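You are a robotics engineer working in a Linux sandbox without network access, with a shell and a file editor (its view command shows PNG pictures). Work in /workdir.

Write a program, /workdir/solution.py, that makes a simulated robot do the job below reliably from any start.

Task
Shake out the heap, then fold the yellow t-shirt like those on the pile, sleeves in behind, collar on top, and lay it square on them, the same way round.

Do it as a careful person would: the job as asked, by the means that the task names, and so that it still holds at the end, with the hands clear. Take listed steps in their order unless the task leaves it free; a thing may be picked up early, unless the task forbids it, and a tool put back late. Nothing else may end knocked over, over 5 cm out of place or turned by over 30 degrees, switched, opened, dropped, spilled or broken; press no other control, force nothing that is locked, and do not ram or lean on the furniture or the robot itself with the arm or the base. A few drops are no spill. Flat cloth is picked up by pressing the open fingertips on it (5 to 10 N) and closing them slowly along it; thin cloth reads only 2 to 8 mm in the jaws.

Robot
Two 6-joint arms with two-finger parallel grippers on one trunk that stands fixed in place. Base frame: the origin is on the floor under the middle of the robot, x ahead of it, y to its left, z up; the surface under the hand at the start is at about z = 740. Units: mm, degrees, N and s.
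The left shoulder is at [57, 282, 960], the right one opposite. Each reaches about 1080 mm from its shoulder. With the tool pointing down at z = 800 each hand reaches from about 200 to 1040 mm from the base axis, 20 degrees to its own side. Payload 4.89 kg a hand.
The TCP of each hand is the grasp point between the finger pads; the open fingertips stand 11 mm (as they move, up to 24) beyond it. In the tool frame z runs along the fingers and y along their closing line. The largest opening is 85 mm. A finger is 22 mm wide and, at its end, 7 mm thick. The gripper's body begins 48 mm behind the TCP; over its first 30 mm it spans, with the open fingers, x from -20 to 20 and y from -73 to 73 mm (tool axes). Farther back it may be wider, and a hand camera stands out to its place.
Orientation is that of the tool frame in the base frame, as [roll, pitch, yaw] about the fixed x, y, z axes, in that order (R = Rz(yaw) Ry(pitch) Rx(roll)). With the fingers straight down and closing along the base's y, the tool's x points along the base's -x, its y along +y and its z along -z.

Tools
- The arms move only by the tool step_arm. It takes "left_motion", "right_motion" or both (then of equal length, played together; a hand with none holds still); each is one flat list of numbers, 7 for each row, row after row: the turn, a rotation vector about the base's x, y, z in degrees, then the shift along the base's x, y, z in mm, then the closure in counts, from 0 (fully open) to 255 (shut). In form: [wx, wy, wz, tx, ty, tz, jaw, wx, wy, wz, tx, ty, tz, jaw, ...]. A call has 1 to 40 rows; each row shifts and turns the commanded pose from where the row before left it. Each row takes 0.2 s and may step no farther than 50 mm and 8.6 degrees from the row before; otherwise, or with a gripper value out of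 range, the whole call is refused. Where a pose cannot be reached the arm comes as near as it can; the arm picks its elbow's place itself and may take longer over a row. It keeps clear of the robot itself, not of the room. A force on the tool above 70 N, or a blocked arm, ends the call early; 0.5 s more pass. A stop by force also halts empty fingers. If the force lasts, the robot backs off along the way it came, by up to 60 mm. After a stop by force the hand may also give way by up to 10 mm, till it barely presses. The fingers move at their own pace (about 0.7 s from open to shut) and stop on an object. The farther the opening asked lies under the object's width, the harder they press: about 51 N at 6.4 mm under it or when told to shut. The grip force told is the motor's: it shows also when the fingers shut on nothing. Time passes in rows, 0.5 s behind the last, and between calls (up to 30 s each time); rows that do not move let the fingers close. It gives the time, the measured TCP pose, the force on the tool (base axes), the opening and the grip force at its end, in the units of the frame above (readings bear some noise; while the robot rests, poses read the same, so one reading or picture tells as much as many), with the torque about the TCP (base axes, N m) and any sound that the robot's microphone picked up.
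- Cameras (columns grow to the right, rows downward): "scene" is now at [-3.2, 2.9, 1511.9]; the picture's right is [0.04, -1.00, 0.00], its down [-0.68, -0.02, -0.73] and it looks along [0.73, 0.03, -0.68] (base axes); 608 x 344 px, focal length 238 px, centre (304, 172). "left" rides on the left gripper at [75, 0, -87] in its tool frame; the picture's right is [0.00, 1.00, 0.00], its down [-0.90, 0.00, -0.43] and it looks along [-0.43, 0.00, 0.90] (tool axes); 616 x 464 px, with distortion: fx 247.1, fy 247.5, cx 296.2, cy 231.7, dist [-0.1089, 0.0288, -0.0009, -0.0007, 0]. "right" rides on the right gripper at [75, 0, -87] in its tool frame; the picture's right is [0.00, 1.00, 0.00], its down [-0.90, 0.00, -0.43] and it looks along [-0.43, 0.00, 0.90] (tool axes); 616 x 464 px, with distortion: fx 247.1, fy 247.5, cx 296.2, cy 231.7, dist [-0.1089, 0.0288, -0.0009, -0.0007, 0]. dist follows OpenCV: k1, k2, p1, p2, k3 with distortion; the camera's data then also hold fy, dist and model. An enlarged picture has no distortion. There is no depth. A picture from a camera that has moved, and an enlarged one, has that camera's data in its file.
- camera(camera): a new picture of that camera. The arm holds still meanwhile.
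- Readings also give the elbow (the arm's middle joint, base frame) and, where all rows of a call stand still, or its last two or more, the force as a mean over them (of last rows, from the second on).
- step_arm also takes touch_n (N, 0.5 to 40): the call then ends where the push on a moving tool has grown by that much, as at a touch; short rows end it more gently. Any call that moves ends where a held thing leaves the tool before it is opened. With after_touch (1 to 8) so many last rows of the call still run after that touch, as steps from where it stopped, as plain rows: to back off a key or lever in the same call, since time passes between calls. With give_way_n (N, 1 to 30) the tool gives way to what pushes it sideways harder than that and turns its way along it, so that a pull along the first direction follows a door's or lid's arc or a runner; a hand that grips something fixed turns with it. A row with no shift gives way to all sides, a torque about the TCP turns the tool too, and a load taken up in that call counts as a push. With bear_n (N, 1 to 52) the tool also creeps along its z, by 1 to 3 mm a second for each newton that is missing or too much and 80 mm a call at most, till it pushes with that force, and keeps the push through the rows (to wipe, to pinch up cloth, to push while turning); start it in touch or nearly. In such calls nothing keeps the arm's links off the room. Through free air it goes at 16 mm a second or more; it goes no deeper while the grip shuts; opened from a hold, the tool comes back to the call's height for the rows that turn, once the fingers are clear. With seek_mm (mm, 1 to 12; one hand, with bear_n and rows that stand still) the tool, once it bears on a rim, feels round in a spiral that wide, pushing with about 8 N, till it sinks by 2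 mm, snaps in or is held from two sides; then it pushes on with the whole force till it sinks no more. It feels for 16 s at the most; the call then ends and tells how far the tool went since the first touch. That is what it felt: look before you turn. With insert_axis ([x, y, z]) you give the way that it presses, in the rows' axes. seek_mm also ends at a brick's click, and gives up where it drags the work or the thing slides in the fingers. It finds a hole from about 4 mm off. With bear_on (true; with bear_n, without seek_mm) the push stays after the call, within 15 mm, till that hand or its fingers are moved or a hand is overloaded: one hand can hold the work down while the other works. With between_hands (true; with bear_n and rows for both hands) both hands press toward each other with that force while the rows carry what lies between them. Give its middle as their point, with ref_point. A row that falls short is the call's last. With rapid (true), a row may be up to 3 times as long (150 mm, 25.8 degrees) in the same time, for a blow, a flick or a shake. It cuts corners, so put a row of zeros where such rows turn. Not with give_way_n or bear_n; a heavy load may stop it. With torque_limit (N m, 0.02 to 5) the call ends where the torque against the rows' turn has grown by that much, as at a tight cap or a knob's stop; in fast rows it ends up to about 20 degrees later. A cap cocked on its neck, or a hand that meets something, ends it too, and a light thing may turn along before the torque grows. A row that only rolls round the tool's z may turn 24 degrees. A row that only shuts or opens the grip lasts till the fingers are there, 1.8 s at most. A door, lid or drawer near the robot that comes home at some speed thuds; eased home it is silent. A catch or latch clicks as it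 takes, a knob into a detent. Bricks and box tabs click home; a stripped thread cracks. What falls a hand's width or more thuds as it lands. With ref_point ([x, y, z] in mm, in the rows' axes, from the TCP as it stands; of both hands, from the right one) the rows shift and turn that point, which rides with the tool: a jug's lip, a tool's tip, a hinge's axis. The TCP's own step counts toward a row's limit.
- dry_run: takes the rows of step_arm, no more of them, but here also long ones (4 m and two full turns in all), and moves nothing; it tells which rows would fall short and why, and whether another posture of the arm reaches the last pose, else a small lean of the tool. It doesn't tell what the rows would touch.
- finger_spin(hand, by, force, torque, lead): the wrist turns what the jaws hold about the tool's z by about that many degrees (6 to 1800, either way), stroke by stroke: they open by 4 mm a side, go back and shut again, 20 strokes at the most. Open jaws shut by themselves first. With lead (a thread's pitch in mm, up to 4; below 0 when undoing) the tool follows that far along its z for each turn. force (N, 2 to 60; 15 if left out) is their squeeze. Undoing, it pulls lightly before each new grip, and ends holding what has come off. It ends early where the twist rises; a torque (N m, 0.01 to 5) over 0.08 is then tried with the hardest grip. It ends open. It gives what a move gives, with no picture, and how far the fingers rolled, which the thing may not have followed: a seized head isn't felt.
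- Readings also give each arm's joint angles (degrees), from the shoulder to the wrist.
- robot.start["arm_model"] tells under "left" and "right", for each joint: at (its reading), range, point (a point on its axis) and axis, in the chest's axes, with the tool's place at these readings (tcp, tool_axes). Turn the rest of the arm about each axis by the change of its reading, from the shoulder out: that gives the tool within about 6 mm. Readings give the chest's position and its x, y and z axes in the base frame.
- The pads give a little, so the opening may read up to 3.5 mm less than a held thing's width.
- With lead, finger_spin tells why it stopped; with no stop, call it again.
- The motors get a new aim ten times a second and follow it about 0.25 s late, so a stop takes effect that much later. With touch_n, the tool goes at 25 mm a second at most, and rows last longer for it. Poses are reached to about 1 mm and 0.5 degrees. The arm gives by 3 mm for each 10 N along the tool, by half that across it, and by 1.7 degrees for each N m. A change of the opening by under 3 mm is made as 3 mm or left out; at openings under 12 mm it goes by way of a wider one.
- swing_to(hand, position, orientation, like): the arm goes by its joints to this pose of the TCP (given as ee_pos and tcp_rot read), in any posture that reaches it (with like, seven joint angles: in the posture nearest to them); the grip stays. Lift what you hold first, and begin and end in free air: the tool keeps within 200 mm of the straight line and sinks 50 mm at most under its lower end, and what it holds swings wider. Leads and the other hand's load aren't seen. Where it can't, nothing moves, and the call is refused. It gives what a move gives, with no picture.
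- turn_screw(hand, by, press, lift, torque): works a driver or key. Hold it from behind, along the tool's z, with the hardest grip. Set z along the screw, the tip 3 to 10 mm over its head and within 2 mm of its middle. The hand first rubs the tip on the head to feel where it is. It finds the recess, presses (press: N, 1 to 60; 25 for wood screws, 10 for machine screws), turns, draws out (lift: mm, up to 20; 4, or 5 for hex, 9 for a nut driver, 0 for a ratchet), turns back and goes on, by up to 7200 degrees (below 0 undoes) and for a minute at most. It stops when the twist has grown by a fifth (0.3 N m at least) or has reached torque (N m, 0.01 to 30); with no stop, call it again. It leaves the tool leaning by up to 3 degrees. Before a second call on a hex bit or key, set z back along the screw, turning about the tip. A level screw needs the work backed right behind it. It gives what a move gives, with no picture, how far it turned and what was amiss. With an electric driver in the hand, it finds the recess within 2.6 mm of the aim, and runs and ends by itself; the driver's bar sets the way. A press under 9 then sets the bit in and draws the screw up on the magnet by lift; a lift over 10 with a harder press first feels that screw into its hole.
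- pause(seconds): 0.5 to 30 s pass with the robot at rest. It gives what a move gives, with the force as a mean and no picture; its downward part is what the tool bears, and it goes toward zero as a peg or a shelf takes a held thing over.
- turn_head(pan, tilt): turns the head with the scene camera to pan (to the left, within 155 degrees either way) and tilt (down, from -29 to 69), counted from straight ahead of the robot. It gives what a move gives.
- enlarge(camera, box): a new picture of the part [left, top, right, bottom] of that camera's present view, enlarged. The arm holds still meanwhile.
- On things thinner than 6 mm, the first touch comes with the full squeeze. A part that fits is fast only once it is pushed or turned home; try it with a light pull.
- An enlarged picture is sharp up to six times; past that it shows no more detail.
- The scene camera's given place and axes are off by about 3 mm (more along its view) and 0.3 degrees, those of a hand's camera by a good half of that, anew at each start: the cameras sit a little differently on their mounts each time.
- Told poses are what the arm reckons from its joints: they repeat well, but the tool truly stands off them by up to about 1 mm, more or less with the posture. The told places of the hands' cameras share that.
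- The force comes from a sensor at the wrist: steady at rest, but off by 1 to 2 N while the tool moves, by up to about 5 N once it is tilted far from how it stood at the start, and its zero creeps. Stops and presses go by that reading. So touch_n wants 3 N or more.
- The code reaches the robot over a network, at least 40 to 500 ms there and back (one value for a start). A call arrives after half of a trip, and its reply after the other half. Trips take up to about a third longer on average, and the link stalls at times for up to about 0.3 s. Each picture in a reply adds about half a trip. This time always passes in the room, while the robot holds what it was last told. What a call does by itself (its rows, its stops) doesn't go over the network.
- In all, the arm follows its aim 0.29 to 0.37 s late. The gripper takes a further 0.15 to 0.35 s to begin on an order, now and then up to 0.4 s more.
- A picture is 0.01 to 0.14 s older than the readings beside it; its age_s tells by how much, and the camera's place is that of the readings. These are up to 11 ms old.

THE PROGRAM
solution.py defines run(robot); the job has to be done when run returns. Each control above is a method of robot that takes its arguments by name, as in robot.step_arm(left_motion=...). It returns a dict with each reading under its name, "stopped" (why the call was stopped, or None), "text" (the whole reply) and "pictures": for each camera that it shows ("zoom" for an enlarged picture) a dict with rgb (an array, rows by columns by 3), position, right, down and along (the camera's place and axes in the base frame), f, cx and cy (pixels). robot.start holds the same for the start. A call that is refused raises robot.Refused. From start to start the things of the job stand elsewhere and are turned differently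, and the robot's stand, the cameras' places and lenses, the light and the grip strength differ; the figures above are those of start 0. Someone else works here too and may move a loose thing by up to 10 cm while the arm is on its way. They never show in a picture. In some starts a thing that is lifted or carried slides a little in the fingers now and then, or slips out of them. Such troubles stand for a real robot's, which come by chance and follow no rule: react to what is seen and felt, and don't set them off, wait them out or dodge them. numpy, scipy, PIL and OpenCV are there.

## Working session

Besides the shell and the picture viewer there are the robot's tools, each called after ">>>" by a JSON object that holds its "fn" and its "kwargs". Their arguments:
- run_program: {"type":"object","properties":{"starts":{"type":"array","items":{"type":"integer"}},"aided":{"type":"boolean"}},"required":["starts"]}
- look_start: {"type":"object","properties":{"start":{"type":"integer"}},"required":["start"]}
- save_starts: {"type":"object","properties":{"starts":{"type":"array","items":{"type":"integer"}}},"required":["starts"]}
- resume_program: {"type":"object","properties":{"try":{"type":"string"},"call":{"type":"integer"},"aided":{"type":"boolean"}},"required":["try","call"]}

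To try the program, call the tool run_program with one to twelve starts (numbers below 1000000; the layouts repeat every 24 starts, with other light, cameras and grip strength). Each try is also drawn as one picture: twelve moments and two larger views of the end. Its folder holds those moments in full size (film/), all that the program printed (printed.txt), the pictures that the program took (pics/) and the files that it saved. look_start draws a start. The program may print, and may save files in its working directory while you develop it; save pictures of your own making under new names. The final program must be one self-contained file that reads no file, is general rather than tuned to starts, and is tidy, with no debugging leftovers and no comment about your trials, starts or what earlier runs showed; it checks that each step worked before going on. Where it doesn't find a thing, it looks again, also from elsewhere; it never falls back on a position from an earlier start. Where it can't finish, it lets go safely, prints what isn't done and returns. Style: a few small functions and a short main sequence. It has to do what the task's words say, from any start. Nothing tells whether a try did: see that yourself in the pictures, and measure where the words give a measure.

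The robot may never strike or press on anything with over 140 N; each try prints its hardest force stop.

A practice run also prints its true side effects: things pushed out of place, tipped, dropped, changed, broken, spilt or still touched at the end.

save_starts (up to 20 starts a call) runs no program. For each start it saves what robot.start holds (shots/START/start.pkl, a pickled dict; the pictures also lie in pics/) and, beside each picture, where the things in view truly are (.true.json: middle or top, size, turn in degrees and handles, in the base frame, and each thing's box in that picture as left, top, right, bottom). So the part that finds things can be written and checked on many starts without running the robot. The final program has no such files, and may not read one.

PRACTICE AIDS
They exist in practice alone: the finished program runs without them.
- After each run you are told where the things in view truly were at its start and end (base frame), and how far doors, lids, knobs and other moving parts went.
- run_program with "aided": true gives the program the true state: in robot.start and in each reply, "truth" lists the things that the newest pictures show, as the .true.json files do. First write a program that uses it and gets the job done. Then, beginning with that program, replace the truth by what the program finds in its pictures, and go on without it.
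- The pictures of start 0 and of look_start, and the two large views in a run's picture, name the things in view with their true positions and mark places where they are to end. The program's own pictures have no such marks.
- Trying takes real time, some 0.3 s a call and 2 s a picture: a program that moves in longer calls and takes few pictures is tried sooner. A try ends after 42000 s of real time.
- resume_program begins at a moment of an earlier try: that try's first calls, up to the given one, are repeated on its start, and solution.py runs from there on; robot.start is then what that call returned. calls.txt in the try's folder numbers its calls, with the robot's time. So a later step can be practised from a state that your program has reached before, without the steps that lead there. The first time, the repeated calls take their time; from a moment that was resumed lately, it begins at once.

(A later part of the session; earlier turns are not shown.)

>>> {"fn": "run_program", "kwargs": {"starts": [46,27,44,34,29,40], "aided": true}}

```text
start 46: the program ran to its end; ended at 160 s after 101 calls; force stops 0; side effects: none; picture: runs/012_start46/film.png
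truly, at the start (base frame, mm): yellow t-shirt middle [795.0, 25.0, 762.0], its own corners (two of the hem, then the upper outer ends) [[749.0, -5.0, 743.0], [798.0, 31.0, 742.0], [836.0, -32.0, 741.0], [735.0, 133.0, 742.0]], the middle of its top edge [836.0, 66.0, 742.0], 22% lying open
truly, at the end (base frame, mm): yellow t-shirt middle [878.0, -243.0, 785.0], its own corners (two of the hem, then the upper outer ends) [[1010.0, -208.0, 798.0], [999.0, -288.0, 799.0], [886.0, -177.0, 801.0], [890.0, -287.0, 799.0]], the middle of its top edge [920.0, -296.0, 818.0], 27% lying open
truly, parts that move: table lamp switch slides from 0 (shut) to 2 (open) mm: -0 at the start, -0 to -0 on the way, -0 at the end
The shirt lies folded on the pile.

start 27: the program ran to its end; ended at 435 s after 244 calls; force stops 0; side effects: none; picture: runs/012_start27/film.png
truly, at the start (base frame, mm): yellow t-shirt middle [688.0, -204.0, 762.0], its own corners (two of the hem, then the upper outer ends) [[633.0, -214.0, 743.0], [693.0, -200.0, 742.0], [703.0, -273.0, 741.0], [676.0, -82.0, 742.0]], the middle of its top edge [741.0, -182.0, 742.0], 22% lying open; folded green t-shirt middle [711.0, -467.0, 771.0], turned -89.0 degrees; folded blue t-shirt middle [721.0, -463.0, 750.0], turned -92.0 degrees
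truly, at the end (base frame, mm): yellow t-shirt middle [526.0, 14.0, 752.0], its own corners (two of the hem, then the upper outer ends) [[440.0, 63.0, 754.0], [437.0, -35.0, 748.0], [499.0, 68.0, 751.0], [505.0, -28.0, 747.0]], the middle of its top edge [411.0, 0.0, 743.0], 28% lying open; folded green t-shirt middle [712.0, -467.0, 771.0], turned -89.0 degrees; folded blue t-shirt middle [722.0, -463.0, 750.0], turned -92.0 degrees
turn_onto_pile: a layer stayed on the table
turn_onto_pile: a layer stayed on the table
turn_onto_pile: a layer stayed on the table
turn_onto_pile: a layer stayed on the table
turn_onto_pile: a layer stayed on the table
turn_onto_pile: a layer stayed on the table
turn_onto_pile: a layer stayed on the table
turn_onto_pile: a layer stayed on the table
turn_onto_pile: a layer stayed on the table
Not done: the shirt is not folded and on the pile; the last step tried was turn_onto_pile.

start 44: the program ran to its end; ended at 178 s after 93 calls; force stops 0; side effects: none; picture: runs/012_start44/film.png
truly, at the start (base frame, mm): yellow t-shirt middle [781.0, -62.0, 762.0], its own corners (two of the hem, then the upper outer ends) [[726.0, -63.0, 743.0], [788.0, -58.0, 742.0], [787.0, -132.0, 741.0], [788.0, 61.0, 742.0]], the middle of its top edge [838.0, -48.0, 742.0], 22% lying open
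truly, at the end (base frame, mm): yellow t-shirt middle [893.0, -330.0, 792.0], its own corners (two of the hem, then the upper outer ends) [[998.0, -282.0, 794.0], [1008.0, -348.0, 799.0], [888.0, -272.0, 791.0], [886.0, -367.0, 800.0]], the middle of its top edge [995.0, -325.0, 802.0], 25% lying open
truly, parts that move: table lamp switch slides from 0 (shut) to 2 (open) mm: -0 at the start, -0 to -0 on the way, -0 at the end
The shirt lies folded on the pile.

start 34: the program ran to its end; ended at 378 s after 244 calls; force stops 0; side effects: none; picture: runs/012_start34/film.png
truly, at the start (base frame, mm): yellow t-shirt middle [710.0, -353.0, 762.0], its own corners (two of the hem, then the upper outer ends) [[655.0, -362.0, 743.0], [716.0, -349.0, 742.0], [724.0, -422.0, 741.0], [700.0, -230.0, 742.0]], the middle of its top edge [764.0, -332.0, 742.0], 22% lying open; folded green t-shirt middle [598.0, -563.0, 771.0], turned -92.0 degrees; folded blue t-shirt middle [608.0, -562.0, 750.0], turned -95.0 degrees
truly, at the end (base frame, mm): yellow t-shirt middle [527.0, 14.0, 752.0], its own corners (two of the hem, then the upper outer ends) [[440.0, 65.0, 746.0], [448.0, -19.0, 748.0], [514.0, 74.0, 750.0], [498.0, -29.0, 747.0]], the middle of its top edge [414.0, 27.0, 742.0], 27% lying open; folded green t-shirt middle [598.0, -563.0, 771.0], turned -92.0 degrees; folded blue t-shirt middle [608.0, -562.0, 750.0], turned -95.0 degrees
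truly, parts that move: radiator bleed knob turns from 0 (shut) to 180 (open) degrees: -0 at the start, -0 to -0 on the way, -0 at the end
turn_onto_pile: a layer stayed on the table
turn_onto_pile: a layer stayed on the table
turn_onto_pile: a layer stayed on the table
turn_onto_pile: a layer stayed on the table
turn_onto_pile: a layer stayed on the table
turn_onto_pile: a layer stayed on the table
turn_onto_pile: a layer stayed on the table
turn_onto_pile: a layer stayed on the table
turn_onto_pile: a layer stayed on the table
Not done: the shirt is not folded and on the pile; the last step tried was turn_onto_pile.

start 29: the program ran to its end; ended at 181 s after 95 calls; force stops 0; side effects: none; picture: runs/012_start29/film.png
truly, at the start (base frame, mm): yellow t-shirt middle [718.0, 58.0, 762.0], its own corners (two of the hem, then the upper outer ends) [[669.0, 32.0, 743.0], [722.0, 64.0, 742.0], [754.0, -2.0, 741.0], [668.0, 170.0, 742.0]], the middle of its top edge [762.0, 95.0, 742.0], 22% lying open; folded green t-shirt middle [859.0, -230.0, 771.0], turned -78.0 degrees; folded blue t-shirt middle [869.0, -217.0, 750.0], turned -80.0 degrees
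truly, at the end (base frame, mm): yellow t-shirt middle [829.0, -236.0, 799.0], its own corners (two of the hem, then the upper outer ends) [[920.0, -182.0, 803.0], [957.0, -246.0, 804.0], [826.0, -184.0, 801.0], [829.0, -282.0, 801.0]], the middle of its top edge [933.0, -206.0, 804.0], 25% lying open
truly, parts that move: table lamp switch slides from 0 (shut) to 2 (open) mm: -0 at the start, -0 to -0 on the way, -0 at the end
The shirt lies folded on the pile.

start 40: the program ran to its end; ended at 152 s after 93 calls; force stops 0; side effects: none; picture: runs/012_start40/film.png
truly, at the start (base frame, mm): yellow t-shirt middle [768.0, 14.0, 762.0], its own corners (two of the hem, then the upper outer ends) [[726.0, -22.0, 743.0], [771.0, 20.0, 742.0], [816.0, -37.0, 741.0], [695.0, 113.0, 742.0]], the middle of its top edge [803.0, 60.0, 742.0], 22% lying open; folded green t-shirt middle [869.0, -237.0, 771.0], turned -91.0 degrees
truly, at the end (base frame, mm): yellow t-shirt middle [833.0, -244.0, 789.0], its own corners (two of the hem, then the upper outer ends) [[948.0, -189.0, 793.0], [954.0, -259.0, 796.0], [810.0, -186.0, 791.0], [823.0, -291.0, 802.0]], the middle of its top edge [927.0, -253.0, 793.0], 27% lying open
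truly, parts that move: table lamp switch slides from 0 (shut) to 2 (open) mm: -0 at the start, -0 to -0 on the way, -0 at the end
The shirt lies folded on the pile.
```

```bash
cd /workdir; ls runs/012_start46/pics | tr '\n' ' '; cut -c1-260 runs/012_start46/log.txt
```

```text
000_left.json 000_left.png 000_right.json 000_right.png 000_scene.json 000_scene.png 002_zoom.json 002_zoom.png 003_zoom.json 003_zoom.png 004_zoom.json 004_zoom.png 006_left.json 006_left.png 011_zoom.json 011_zoom.png 012_zoom.json 012_zoom.png 015_right.json 015_right.png 027_zoom.json 027_zoom.png 028_zoom.json 028_zoom.png 030_left.json 030_left.png 031_right.json 031_right.png 041_zoom.json 041_zoom.png 042_zoom.json 042_zoom.png 045_left.json 045_left.png 046_right.json 046_right.png 053_zoom.json 053_zoom.png 054_zoom.json 054_zoom.png 057_right.json 057_right.png 058_left.json 058_left.png 066_zoom.json 066_zoom.png 067_zoom.json 067_zoom.png 070_left.json 070_left.png 071_right.json 071_right.png 078_zoom.json 078_zoom.png 079_zoom.json 079_zoom.png 080_zoom.json 080_zoom.png 086_right.json 086_right.png 090_left.json 090_left.png 091_right.json 091_right.png 096_zoom.json 096_zoom.png 104_right.json 104_right.png 113_right.json 113_right.png 123_right.json 123_right.png layout None
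run[3] t=1.3 w=4 | l [430, 470, 260, 0, 0, 0, 85] lean[0, 0] d[-0.1, -0.4, -0.3] F[-0.7, 0.8, 0.4] gap 85.3 gf 0.1 | r [430, -470, 260, 0, 0, 0, 85] lean[0, 0] d[0.3, 0.5, -0.1] F[0.9, 0.0, -0.1] gap 85.3 gf 0.2
   pile [ 912.5 -233. ] ang -10.3 221x179 h 40.0
  TRUTH look ABCD [[749, -5, 743], [798, 31, 742], [836, -32, 741], [735, 133, 742]] N [836, 66, 742] c [795, 25, 762] open 0.22 top 805.0 corners [[688, -8, 755], [812, -69, 756], [896, 71, 750], [724, 132, 745]]
   SHAPE ang 6.0 near 688 far 922 mid -50 length 234 width 206 span 201 fill 0.78
hover[4] t=4.0 w=13 | l [742, 134, 121, -1, 0, 0, 30] lean[0, 1] d[-0.3, 0.3, 0.2] F[-0.4, 0.4, 0.3] gap 30.4 gf 0.1
pinch[4] t=5.7 w=36 | l [731, 131, 1, 16, 0, 0, 30] lean[0, 0] d[0.8, 0.0, 2.2] F[-1.4, 0.2, 6.0] gap 30.4 gf 0.5
pinch[7] t=7.8 w=110 | l [735, 117, 2, 16, 0, 0, 0] lean[0, 0] d[0.0, 0.5, 1.9] F[-0.9, 1.6, 4.9] gap 2.0 gf 44.2
shake_out[9] t=10.4 w=191 | l [571, 404, 35, 16, 0, 0, 0] lean[0, 0] d[-1.1, 0.0, -1.8] F[-0.5, 0.6, 0.0] gap 2.0 gf 43.1
  TRUTH look ABCD [[682, 85, 742], [742, 121, 742], [823, 20, 751], [577, 406, 772]] N [786, 269, 742] c [687, 188, 754] open 0.51 top 790.0 corners [[556, 401, 771], [593, 79, 752], [820, 11, 749], [768, 323, 742]]
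hover[6] t=12.8 w=255 | r [830, 20, 130, 32, 0, 0, 36] lean[0, 0] d[-0.3, 0.6, 0.0] F[0.8, -0.2, 0.0] gap 36.5 gf 0.1
pinch[4] t=14.7 w=305 | r [817, 18, 0, 33, 0, 0, 36] lean[0, 0] d[0.6, -0.2, 1.1] F[-0.8, -0.4, 4.0] gap 36.8 gf 0.2
pinch[8] t=17.0 w=378 | r [807, 33, 2, 33, 0, 0, 0] lean[0, 0] d[1.7, -0.6, 0.8] F[1.1, -2.5, 6.9] gap 2.3 gf 44.2
shake_out[16] t=21.0 w=498 | l [620, 313, 450, -90, 0, 0, 0] lean[0, 0] d[1.1, 0.1, 0.1] F[-0.9, -0.3, -0.8] gap 2.0 gf 43.7 | r [620, -129, 450, 90, 0, 0, 0] lean[0, 0] d[-2.2, -0.3, -3.0] F[0.6, 0.3, -0.9] gap 2.3 gf 44.1
shake_out[8] t=23.4 w=564 | l [620, 392, 450, -90, 0, 0, 0] lean[0, 0] d[0.3, -45.7, 0.4] F[-0.7, -1.8, 0.0] gap 2.0 gf 43.8 | r [620, -208, 450, 90, 0, 0, 0] lean[0, 0] d[-0.9, 44.9, -2.3] F[0.6, 1.7, -0.3] gap 2.3 gf 43.9  !! stopped in row 5 (left hand): th
shake_out[6] t=27.2 w=657 | l [620, 339, 430, -90, 0, 0, 0] lean[0, 0] d[1.4, 0.2, 0.7] F[-1.2, -0.2, -0.1] gap 2.0 gf 43.6 | r [620, -155, 430, 90, 0, 0, 0] lean[0, 0] d[-0.5, 0.7, 0.3] F[0.3, 1.2, -0.4] gap 2.3 gf 43.9
shake_out[14] t=30.8 w=737 | l [425, 339, 14, -90, 0, 0, 0] lean[0, 0] d[-0.2, -0.1, 0.8] F[-0.7, 0.2, 0.6] gap 2.0 gf 44.3 | r [425, -155, 14, 90, 0, 0, 0] lean[0, 0] d[0.3, -0.1, 1.3] F[0.8, 1.1, 0.8] gap 2.3 gf 43.5
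release[1] t=33.4 w=780 | l [425, 339, 15, -90, 0, 0, 24] lean[0, 0] d[-0.8, 0.0, -1.7] F[-0.8, 1.1, 0.8] gap 24.1 gf 0.1 | r [425, -155, 15, 90, 0, 0, 24] lean[0, 0] d[-0.1, 0.1, -1.2] F[0.5, 0.1, 0.3] gap 24.4 gf 0.1
release[8] t=35.7 w=797 | l [430, 470, 260, 0, 0, 0, 24] lean[0, 0] d[0.5, -0.6, 0.5] F[-0.9, 0.6, -0.2] gap 24.1 gf 0.1 | r [430, -470, 260, 0, 0, 0, 24] lean[0, 0] d[-0.7, -0.1, 0.2] F[0.2, 0.1, -0.9] gap 24.4 gf 0.1
  TRUTH look ABCD [[730, 251, 742], [721, -63, 750], [426, -140, 759], [428, 332, 754]] N [505, 100, 746] c [523, 101, 746] open 0.76 top 764.0 corners [[415, -150, 749], [721, -63, 750], [730, 251, 742], [422, 349, 753]]
   SHAPE ang -2.8 near 402 far 730 mid 134 length 328 width 324 span 430 fill 0.95
hover[5] t=37.8 w=804 | l [736, 244, 121, -93, 0, 0, 32] lean[0, 1] d[-0.5, 0.9, -0.8] F[0.6, 0.5, 0.4] gap 31.9 gf 0.1 | r [729, -48, 120, 87, 0, 0, 32] lean[0, 0] d[0.4, -0.1, -0.4] F[0.9, 0.1, 0.2] gap 32.5 gf 0.1
   shift [-6. -4.]
   shift [-6. -4.]
pinch[3] t=39.5 w=816 | l [730, 240, 1, -93, 0, 0, 32] lean[0, 0] d[0.1, -0.7, 1.1] F[-1.0, 0.9, 1.4] gap 31.9 gf 0.0 | r [723, -52, 1, 87, 0, 0, 32] lean[0, 0] d[0.8, -0.3, 1.3] F[1.0, 0.0, 3.3] gap 31.9 gf 0.0
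pinch[7] t=41.6 w=866 | l [714, 240, 2, -93, 0, 0, 0] lean[0, 0] d[1.2, 0.3, 0.4] F[1.3, 0.8, 5.9] gap 1.7 gf 43.9 | r [707, -51, 2, 87, 0, 0, 0] lean[0, 0] d[1.1, 0.2, 0.7] F[2.2, -0.5, 6.7] gap 1.7 gf 43.7
spread[11] t=44.5 w=939 | l [376, 241, 318, -90, 0, 0, 0] lean[0, 0] d[-1.2, -0.0, -3.8] F[-1.0, 0.0, 0.4] gap 1.7 gf 43.7 | r [376, -57, 318, 90, 0, 0, 0] lean[0, 0] d[-2.0, -0.3, -3.0] F[0.7, 0.0, 0.0] gap 1.7 gf 43.8
spread[13] t=47.9 w=1011 | l [800, 241, 11, -90, -50, 0, 0] lean[-32, -4] d[0.3, -0.4, 0.5] F[-2.3, 0.1, -1.5] gap 1.7 gf 44.0 | r [800, -57, 11, 90, -50, 0, 0] lean[-24, 13] d[1.1, 0.1, -0.2] F[-0.8, -0.7, -1.2] gap 1.7 gf 44.0
release[1] t=49.6 w=1045 | l [800, 241, 16, -90, -50, 0, 24] lean[-32, -4] d[0.0, 0.1, -0.0] F[-2.5, 0.3, -2.1] gap 23.5 gf 0.1 | r [801, -57, 15, 90, -50, 0, 24] lean[-24, 13] d[0.2, -0.1, -0.5] F[-0.9, -0.7, -1.5] gap 23.5 gf 0.1
release[8] t=52.3 w=1068 | l [430, 470, 260, 0, 0, 0, 24] lean[0, 0] d[0.3, -0.3, -0.3] F[-1.1, 0.0, 0.5] gap 23.5 gf 0.0 | r [430, -470, 260, 0, 0, 0, 24] lean[0, 0] d[0.0, 1.0, 0.2] F[0.3, 0.4, 0.2] gap 23.5 gf 0.1
  TRUTH look ABCD [[808, 253, 742], [799, -63, 746], [470, -142, 750], [487, 333, 743]] N [389, 102, 742] c [585, 97, 743] open 0.98 top 760.0 corners [[491, 349, 742], [470, -142, 750], [797, -73, 747], [808, 253, 742]]
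   SHAPE ang -2.5 near 365 far 810 mid 124 length 446 width 323 span 429 fill 0.96
hover[7] t=55.0 w=1077 | l [800, 244, 130, -3, 0, 0, 32] lean[0, 0] d[-0.4, 0.5, -0.6] F[-0.4, 1.0, -0.3] gap 31.6 gf 0.0 | r [494, 342, 85, -3, 0, 0, 32] lean[0, 0] d[-1.0, -0.8, -0.5] F[0.0, -0.2, -0.3] gap 31.6 gf 0.1
   shift [0. 0.]
   shift [2. 0.]
pinch[4] t=56.8 w=1094 | l [800, 244, 1, -3, 0, 0, 32] lean[0, 0] d[0.1, 0.4, 1.3] F[-0.5, 0.6, 1.7] gap 31.6 gf 0.1 | r [496, 342, 1, -3, 0, 0, 32] lean[0, 0] d[0.3, 0.7, 1.8] F[-0.1, -0.2, 3.1] gap 31.6 gf 0.2
pinch[7] t=59.0 w=1143 | l [799, 228, 2, -3, 0, 0, 0] lean[0, 0] d[0.5, -0.4, 0.5] F[-1.4, 2.6, 6.2] gap 2.3 gf 43.6 | r [495, 326, 2, -3, 0, 0, 0] lean[0, 0] d[0.0, 1.4, 1.2] F[0.0, 2.5, 7.4] gap 2.3 gf 43.6
fold_over[10] t=61.7 w=1214 | l [796, 130, 12, -3, 2, 50, 0] lean[2, 50] d[-1.2, -0.8, -3.2] F[1.2, 4.8, 1.8] gap 2.3 gf 44.3 | r [483, 61, 12, -3, 2, 50, 0] lean[2, 50] d[-0.4, -1.9, -3.2] F[-1.5, -1.9, 0.4] gap 2.3 gf 43.8
release[1] t=63.4 w=1253 | l [794, 129, 15, -3, 2, 50, 24] lean[3, 50] d[0.5, 0.4, 0.7] F[2.1, 4.5, 3.5] gap 24.1 gf 0.0 | r [483, 59, 15, -3, 2, 50, 24] lean[2, 50] d[-0.2, 0.3, 0.3] F[-1.0, -1.5, 1.5] gap 24.1 gf 0.0
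release[8] t=66.7 w=1280 | l [430, 470, 260, 0, 0, 0, 24] lean[0, 0] d[0.5, 0.9, 0.0] F[-0.1, 0.3, 0.6] gap 24.4 gf 0.0 | r [430, -470, 260, 0, 0, 0, 24] lean[0, 0] d[0.7, -0.0, -0.6] F[0.4, 0.5, -0.7] gap 24.4 gf 0.1
  TRUTH look ABCD [[804, 122, 752], [800, -60, 746], [472, -142, 750], [477, 48, 751]] N [391, 99, 742] c [585, 68, 745] open 0.75 top 761.0 corners [[397, 188, 743], [472, -142, 750], [798, -70, 748], [812, 180, 742]]
   SHAPE ang -3.0 near 364 far 814 mid 97 length 451 width 256 span 314 fill 0.94
hover[6] t=68.9 w=1289 | l [480, -142, 85, -3, 0, 0, 32] lean[0, 0] d[-1.2, 0.6, 0.2] F[-0.4, -0.1, -0.1] gap 32.5 gf 0.0 | r [790, -64, 128, -3, 0, 0, 32] lean[0, 0] d[-0.8, -0.1, 0.4] F[0.3, -0.4, -0.1] gap 32.5 gf 0.0
   shift [0. 0.]
   shift [2. 2.]
pinch[4] t=70.8 w=1305 | l [482, -140, 1, -3, 0, 0, 32] lean[0, 0] d[1.4, -0.4, 0.8] F[-0.5, 1.1, 3.5] gap 32.5 gf 0.3 | r [790, -64, 1, -3, 0, 0, 32] lean[0, 0] d[1.5, 0.2, 1.1] F[-0.4, -0.8, 3.2] gap 32.5 gf 0.0
pinch[7] t=73.0 w=1363 | l [483, -124, 2, -3, 0, 0, 0] lean[0, 0] d[0.1, -0.7, 0.5] F[-0.5, -1.2, 6.4] gap 2.3 gf 44.1 | r [791, -48, 2, -3, 0, 0, 0] lean[0, 0] d[0.6, -1.2, 0.9] F[-0.7, -2.6, 8.3] gap 2.3 gf 43.6
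fold_over[12] t=77.1 w=1447 | l [498, 162, 15, -3, -3, -50, 0] lean[-3, -49] d[-1.4, 0.3, -3.8] F[-2.5, -3.4, 1.9] gap 2.3 gf 43.7 | r [797, 50, 15, -3, -3, -50, 0] lean[17, -37] d[-1.2, 0.9, -3.7] F[2.2, -0.1, 0.2] gap 2.3 gf 43.1
release[1] t=78.8 w=1482 | l [497, 163, 18, -3, -3, -50, 24] lean[-2, -50] d[0.4, -0.3, 0.8] F[-3.1, -4.1, 1.9] gap 24.1 gf 0.0 | r [795, 51, 17, -3, -3, -50, 24] lean[18, -37] d[-0.0, -0.1, -0.3] F[2.1, 0.1, -0.4] gap 24.4 gf 0.0
release[9] t=81.6 w=1505 | l [430, 470, 260, 0, 0, 0, 24] lean[0, 0] d[-0.0, -0.4, -0.6] F[-1.0, -0.4, 0.6] gap 24.4 gf 0.1 | r [430, -470, 260, 0, 0, 0, 24] lean[0, 0] d[-0.1, 1.3, -0.3] F[0.5, 0.4, -0.3] gap 24.4 gf 0.2
  TRUTH look ABCD [[805, 133, 752], [809, 58, 750], [488, 178, 756], [480, 61, 753]] N [392, 106, 742] c [588, 107, 747] open 0.52 top 768.0 corners [[377, 54, 742], [813, 4, 745], [819, 182, 744], [405, 199, 751]]
   SHAPE ang -3.1 near 367 far 819 mid 142 length 452 width 190 span 182 fill 0.91
hover[6] t=83.9 w=1513 | l [818, 162, 130, -93, 0, 0, 36] lean[0, 0] d[-0.8, -0.6, -0.6] F[-0.8, 0.7, -0.3] gap 36.5 gf 0.0 | r [818, 33, 130, 87, 0, 0, 36] lean[0, 0] d[-0.8, -0.2, 1.1] F[0.1, -0.4, -0.5] gap 36.5 gf 0.1
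   shift [-4. -2.]
   shift [-6. -2.]
pinch[4] t=85.8 w=1530 | l [812, 160, 3, -93, 0, 0, 36] lean[0, 0] d[1.0, 0.7, 0.6] F[-1.5, -0.5, 2.1] gap 36.5 gf 0.4 | r [810, 32, 3, 87, 0, 0, 36] lean[0, 0] d[1.7, -0.7, 0.5] F[0.0, -0.2, 3.8] gap 36.5 gf 0.5
pinch[8] t=88.9 w=1630 | l [794, 161, 4, -93, 0, 0, 0] lean[1, 0] d[0.8, 0.3, -0.2] F[1.4, 0.1, 6.4] gap 3.2 gf 43.3 | r [792, 33, 4, 87, 0, 0, 0] lean[0, 0] d[1.1, 0.1, 0.1] F[2.6, -0.2, 6.5] gap 4.1 gf 7.3
fold_over[16] t=92.8 w=1761 | l [419, 183, 18, -93, 45, -8, 0] lean[36, -2] d[-1.5, 0.1, -3.3] F[1.6, -0.3, 3.8] gap 3.2 gf 43.9 | r [412, 53, 18, 87, 45, 3, 0] lean[45, 3] d[-1.6, -0.5, -3.4] F[1.1, -0.1, 2.2] gap 4.1 gf 6.9
release[1] t=94.5 w=1804 | l [418, 183, 21, -93, 45, -8, 28] lean[36, -2] d[0.1, 0.2, -0.1] F[0.9, -0.3, 3.3] gap 28.1 gf 0.0 | r [411, 52, 21, 87, 45, 3, 28] lean[45, 3] d[0.0, 0.1, -1.1] F[0.6, -0.5, 0.7] gap 28.1 gf 0.1
release[8] t=97.0 w=1836 | l [430, 470, 260, 0, 0, 0, 28] lean[0, 0] d[0.1, -1.1, 0.7] F[-0.7, 0.5, 0.3] gap 28.1 gf 0.1 | r [430, -470, 260, 0, 0, 0, 28] lean[0, 0] d[-0.6, 1.2, -0.1] F[0.4, -0.1, 0.2] gap 28.1 gf 0.1
  TRUTH look ABCD [[404, 155, 746], [399, 78, 749], [487, 180, 751], [481, 60, 752]] N [393, 106, 742] c [503, 113, 753] open 0.27 top 781.0 corners [[396, 24, 767], [585, 19, 748], [602, 196, 756], [406, 207, 761]]
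   SHAPE ang -0.7 near 370 far 609 mid 122 length 238 width 192 span 187 fill 0.97
   pile [ 912.3 -232.9] ang -10.6 221x178 h 40.0
measure_pile[6] t=99.8 w=1844 | r [912, -233, 85, 90, 0, 0, 0] lean[0, 0] d[0.6, -0.3, 0.4] F[0.1, 0.0, 0.5] gap 0.0 gf 35.8
measure_pile[17] t=102.7 w=1853 | r [913, -233, 5, 90, 0, 0, 0] lean[0, 0] d[-0.4, -0.2, 36.0] F[0.2, -0.1, 0.5] gap 0.0 gf 36.4  !! stopped in row 12 (right hand): the force on the tool changed by as much as was asked; the commanded pose now lies on the row's
measure_pile[1] t=103.7 w=1857 | r [912, -233, 102, 90, 0, 0, 0] lean[0, 0] d[0.7, -0.2, 0.5] F[0.3, 0.2, -0.5] gap 0.0 gf 35.8
from_above[2] t=104.8 w=1861 | r [912, -203, 300, 90, 0, 0, 0] lean[7, 2] d[-0.1, -0.5, -0.5] F[0.2, -0.7, -0.3] gap 0.0 gf 35.4
  TRUTH from_above ABCD [[404, 155, 746], [399, 78, 749], [487, 180, 751], [481, 60, 752]] N [393, 106, 742] c [503, 113, 753] open 0.27 top 781.0 corners [[396, 24, 767], [585, 19, 748], [602, 196, 756], [406, 207, 761]]
  PILE [924.0, -242.0, 771.0] -100.0
   pile [ 922.8 -241.5] ang -9.5 215x178 h 42.0
measure_pile[5] t=107.0 w=1869 | r [430, -470, 260, 0, 0, 0, 0] lean[0, 0] d[-0.3, 1.3, 0.7] F[0.8, -0.1, 0.1] gap 0.0 gf 35.0
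hover[5] t=108.8 w=1875 | l [378, 180, 85, -91, 0, 0, 47] lean[0, 0] d[-1.2, 0.4, -0.2] F[-0.3, 0.1, 1.2] gap 47.3 gf 0.0 | r [377, 56, 85, 89, 0, 0, 47] lean[0, -1] d[-0.6, -1.5, -0.2] F[0.6, -0.6, -0.2] gap 47.6 gf 0.1
   shift [ 4. -6.]
   shift [8. 2.]
pinch[3] t=110.7 w=1899 | l [397, 173, 4, -91, 10, 0, 47] lean[10, 0] d[0.3, -0.5, 1.0] F[0.1, 0.1, 1.8] gap 47.3 gf 0.1 | r [399, 57, 4, 89, 10, 0, 47] lean[10, 0] d[1.3, -0.0, 0.2] F[0.2, 0.3, 1.8] gap 47.6 gf 0.1
pinch[9] t=113.9 w=2004 | l [420, 173, 3, -91, 18, 0, 0] lean[18, 0] d[0.4, -0.4, 2.3] F[-0.4, 0.1, 9.6] gap 3.5 gf 43.7 | r [423, 57, 3, 89, 18, 0, 0] lean[18, 0] d[-1.2, 1.1, 1.9] F[-2.5, -0.7, 10.0] gap 5.5 gf 32.7
turn_onto_pile[5] t=115.6 w=2060 | l [459, 174, 93, -91, 0, 0, 0] lean[0, 0] d[-0.7, 0.8, -2.7] F[0.4, 0.6, 0.3] gap 3.5 gf 43.5 | r [458, 56, 93, 89, 0, 0, 0] lean[0, 0] d[0.4, -0.9, -3.7] F[-0.2, 0.4, -0.5] gap 5.2 gf 31.2
  TRUTH turn_onto_pile ABCD [[458, 156, 829], [452, 72, 841], [487, 177, 756], [494, 58, 771]] N [440, 88, 811] c [516, 111, 769] open 0.22 top 853.0 corners [[448, 203, 837], [451, 28, 834], [599, 24, 766], [604, 198, 752]]
turn_onto_pile[13] t=119.3 w=2161 | l [661, -138, 258, -99, -1, -8, 0] lean[-1, -8] d[-0.5, -0.4, -0.6] F[-0.9, 0.2, 0.9] gap 3.5 gf 43.7 | r [642, -255, 258, 81, 1, 8, 0] lean[1, 8] d[0.1, -0.1, 0.2] F[0.0, 0.5, -0.8] gap 5.2 gf 31.6
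turn_onto_pile[11] t=122.4 w=2253 | l [879, -174, 58, -99, -46, 0, 0] lean[5, -38] d[-0.1, 0.5, 0.5] F[-2.8, -3.4, 2.3] gap 3.5 gf 43.9 | r [860, -291, 58, 81, -43, 15, 0] lean[-22, 19] d[-0.9, 1.4, 0.1] F[-1.9, 0.1, -0.6] gap 5.2 gf 31.9
release[1] t=124.0 w=2305 | l [879, -174, 64, -99, -46, 0, 28] lean[6, -38] d[0.4, -0.2, -0.1] F[-1.9, -2.6, 0.5] gap 27.5 gf 0.0 | r [859, -290, 63, 81, -43, 15, 28] lean[-21, 19] d[0.9, -1.1, -0.3] F[-0.6, -1.4, -1.3] gap 28.4 gf 0.2
release[11] t=127.5 w=2344 | l [430, 470, 260, 0, 0, 0, 28] lean[0, 0] d[-0.7, -1.0, -0.2] F[-1.5, 0.3, 0.4] gap 27.5 gf 0.0 | r [430, -470, 260, 0, 0, 0, 28] lean[0, 0] d[0.0, 0.7, -0.4] F[0.5, -0.4, -0.5] gap 28.4 gf 0.2
from_above[5] t=129.4 w=2348 | r [923, -211, 300, 90, 0, 0, 28] lean[10, 2] d[-0.9, 0.6, 0.1] F[0.2, 0.1, -0.4] gap 28.4 gf 0.1
  TRUTH from_above ABCD [[891, -198, 794], [887, -271, 795], [772, -170, 777], [794, -274, 784]] N [824, -283, 817] c [780, -230, 772] open 0.25 top 817.0 corners [[720, -314, 757], [881, -329, 791], [907, -147, 785], [707, -136, 751]]
  PILE [924.0, -242.0, 771.0] -100.0
   SHAPE ang -8.1 near 733 far 925 mid -106 length 192 width 184 span 179 fill 0.96
hover[2] t=130.7 w=2353 | r [895, -235, 130, 81, 0, 0, 48] lean[0, 0] d[1.2, -0.9, 1.3] F[0.0, -0.6, 0.4] gap 48.4 gf 0.0
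pinch[3] t=132.0 w=2361 | r [883, -233, 45, 81, -4, 1, 48] lean[-4, 1] d[-0.0, -0.5, -0.6] F[0.3, -0.1, -0.1] gap 48.4 gf 0.0
pinch[9] t=135.3 w=2442 | r [859, -230, 46, 81, -7, 1, 0] lean[-7, 1] d[0.7, 0.8, -2.8] F[1.8, -0.9, 10.6] gap 3.2 gf 43.7
draw_home[7] t=137.5 w=2504 | r [985, -251, 58, 81, -44, 7, 0] lean[5, 16] d[-2.4, -0.5, -5.0] F[-1.3, -0.5, 0.2] gap 3.2 gf 44.1
release[1] t=139.2 w=2535 | r [983, -251, 56, 81, -44, 7, 28] lean[5, 16] d[0.6, -0.2, -0.7] F[-0.4, -0.3, 0.2] gap 28.1 gf 0.1
release[9] t=142.1 w=2560 | r [430, -470, 260, 0, 0, 0, 28] lean[0, 0] d[0.6, 0.7, 0.1] F[0.5, 0.1, -0.2] gap 28.1 gf 0.0
from_above[5] t=144.0 w=2565 | r [923, -211, 300, 90, 0, 0, 28] lean[9, 2] d[-0.6, 0.3, -0.5] F[1.0, 0.0, 0.4] gap 28.1 gf 0.0
  TRUTH from_above ABCD [[1005, -213, 798], [992, -290, 798], [882, -177, 802], [884, -288, 799]] N [915, -298, 818] c [874, -243, 784] open 0.26 top 823.0 corners [[796, -317, 766], [988, -346, 786], [1018, -170, 784], [812, -141, 750]]
  PILE [975.0, -248.0, 771.0] -97.0
   SHAPE ang -12.5 near 827 far 1037 mid -34 length 210 width 185 span 181 fill 0.94
hover[2] t=145.4 w=2570 | r [995, -256, 130, 81, 0, 0, 48] lean[12, 2] d[0.1, -1.3, 0.7] F[0.2, 0.4, 0.8] gap 48.1 gf 0.1
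pinch[3] t=146.8 w=2584 | r [983, -254, 45, 81, -4, 1, 48] lean[6, 2] d[0.6, 0.5, 0.6] F[0.3, -0.5, 1.4] gap 48.1 gf 0.1
pinch[9] t=149.4 w=2654 | r [960, -250, 46, 81, -7, 1, 0] lean[2, 2] d[2.1, 0.4, -1.4] F[4.1, -1.1, 7.0] gap 3.2 gf 43.9
draw_home[3] t=150.7 w=2692 | r [987, -251, 58, 81, -44, 7, 0] lean[5, 17] d[-2.4, -0.4, -4.5] F[-1.3, 0.1, 0.2] gap 3.2 gf 43.4
release[1] t=152.4 w=2724 | r [984, -252, 56, 81, -44, 7, 28] lean[5, 16] d[-0.0, 0.9, 0.2] F[-0.5, -0.2, 0.1] gap 28.1 gf 0.1
release[9] t=155.3 w=2749 | r [430, -470, 260, 0, 0, 0, 28] lean[0, 0] d[0.4, 0.6, -0.8] F[0.3, 0.7, -0.7] gap 28.1 gf 0.1
from_above[5] t=157.4 w=2755 | r [923, -211, 300, 90, 0, 0, 28] lean[10, 2] d[0.2, -0.7, 1.2] F[0.1, 0.3, 0.3] gap 28.1 gf 0.1
  TRUTH from_above ABCD [[1010, -208, 798], [999, -288, 799], [886, -177, 801], [890, -287, 799]] N [920, -296, 818] c [878, -243, 785] open 0.27 top 824.0 corners [[800, -316, 757], [994, -344, 784], [1020, -167, 793], [815, -142, 750]]
  PILE [975.0, -248.0, 771.0] -97.0
   SHAPE ang -11.3 near 829 far 1041 mid -51 length 211 width 186 span 182 fill 0.93
run[5] t=160.4 w=2763 | r [430, -470, 260, 0, 0, 0, 28] lean[0, 0] d[0.8, -0.9, 0.4] F[0.4, 0.3, 0.2] gap 28.1 gf 0.0
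```

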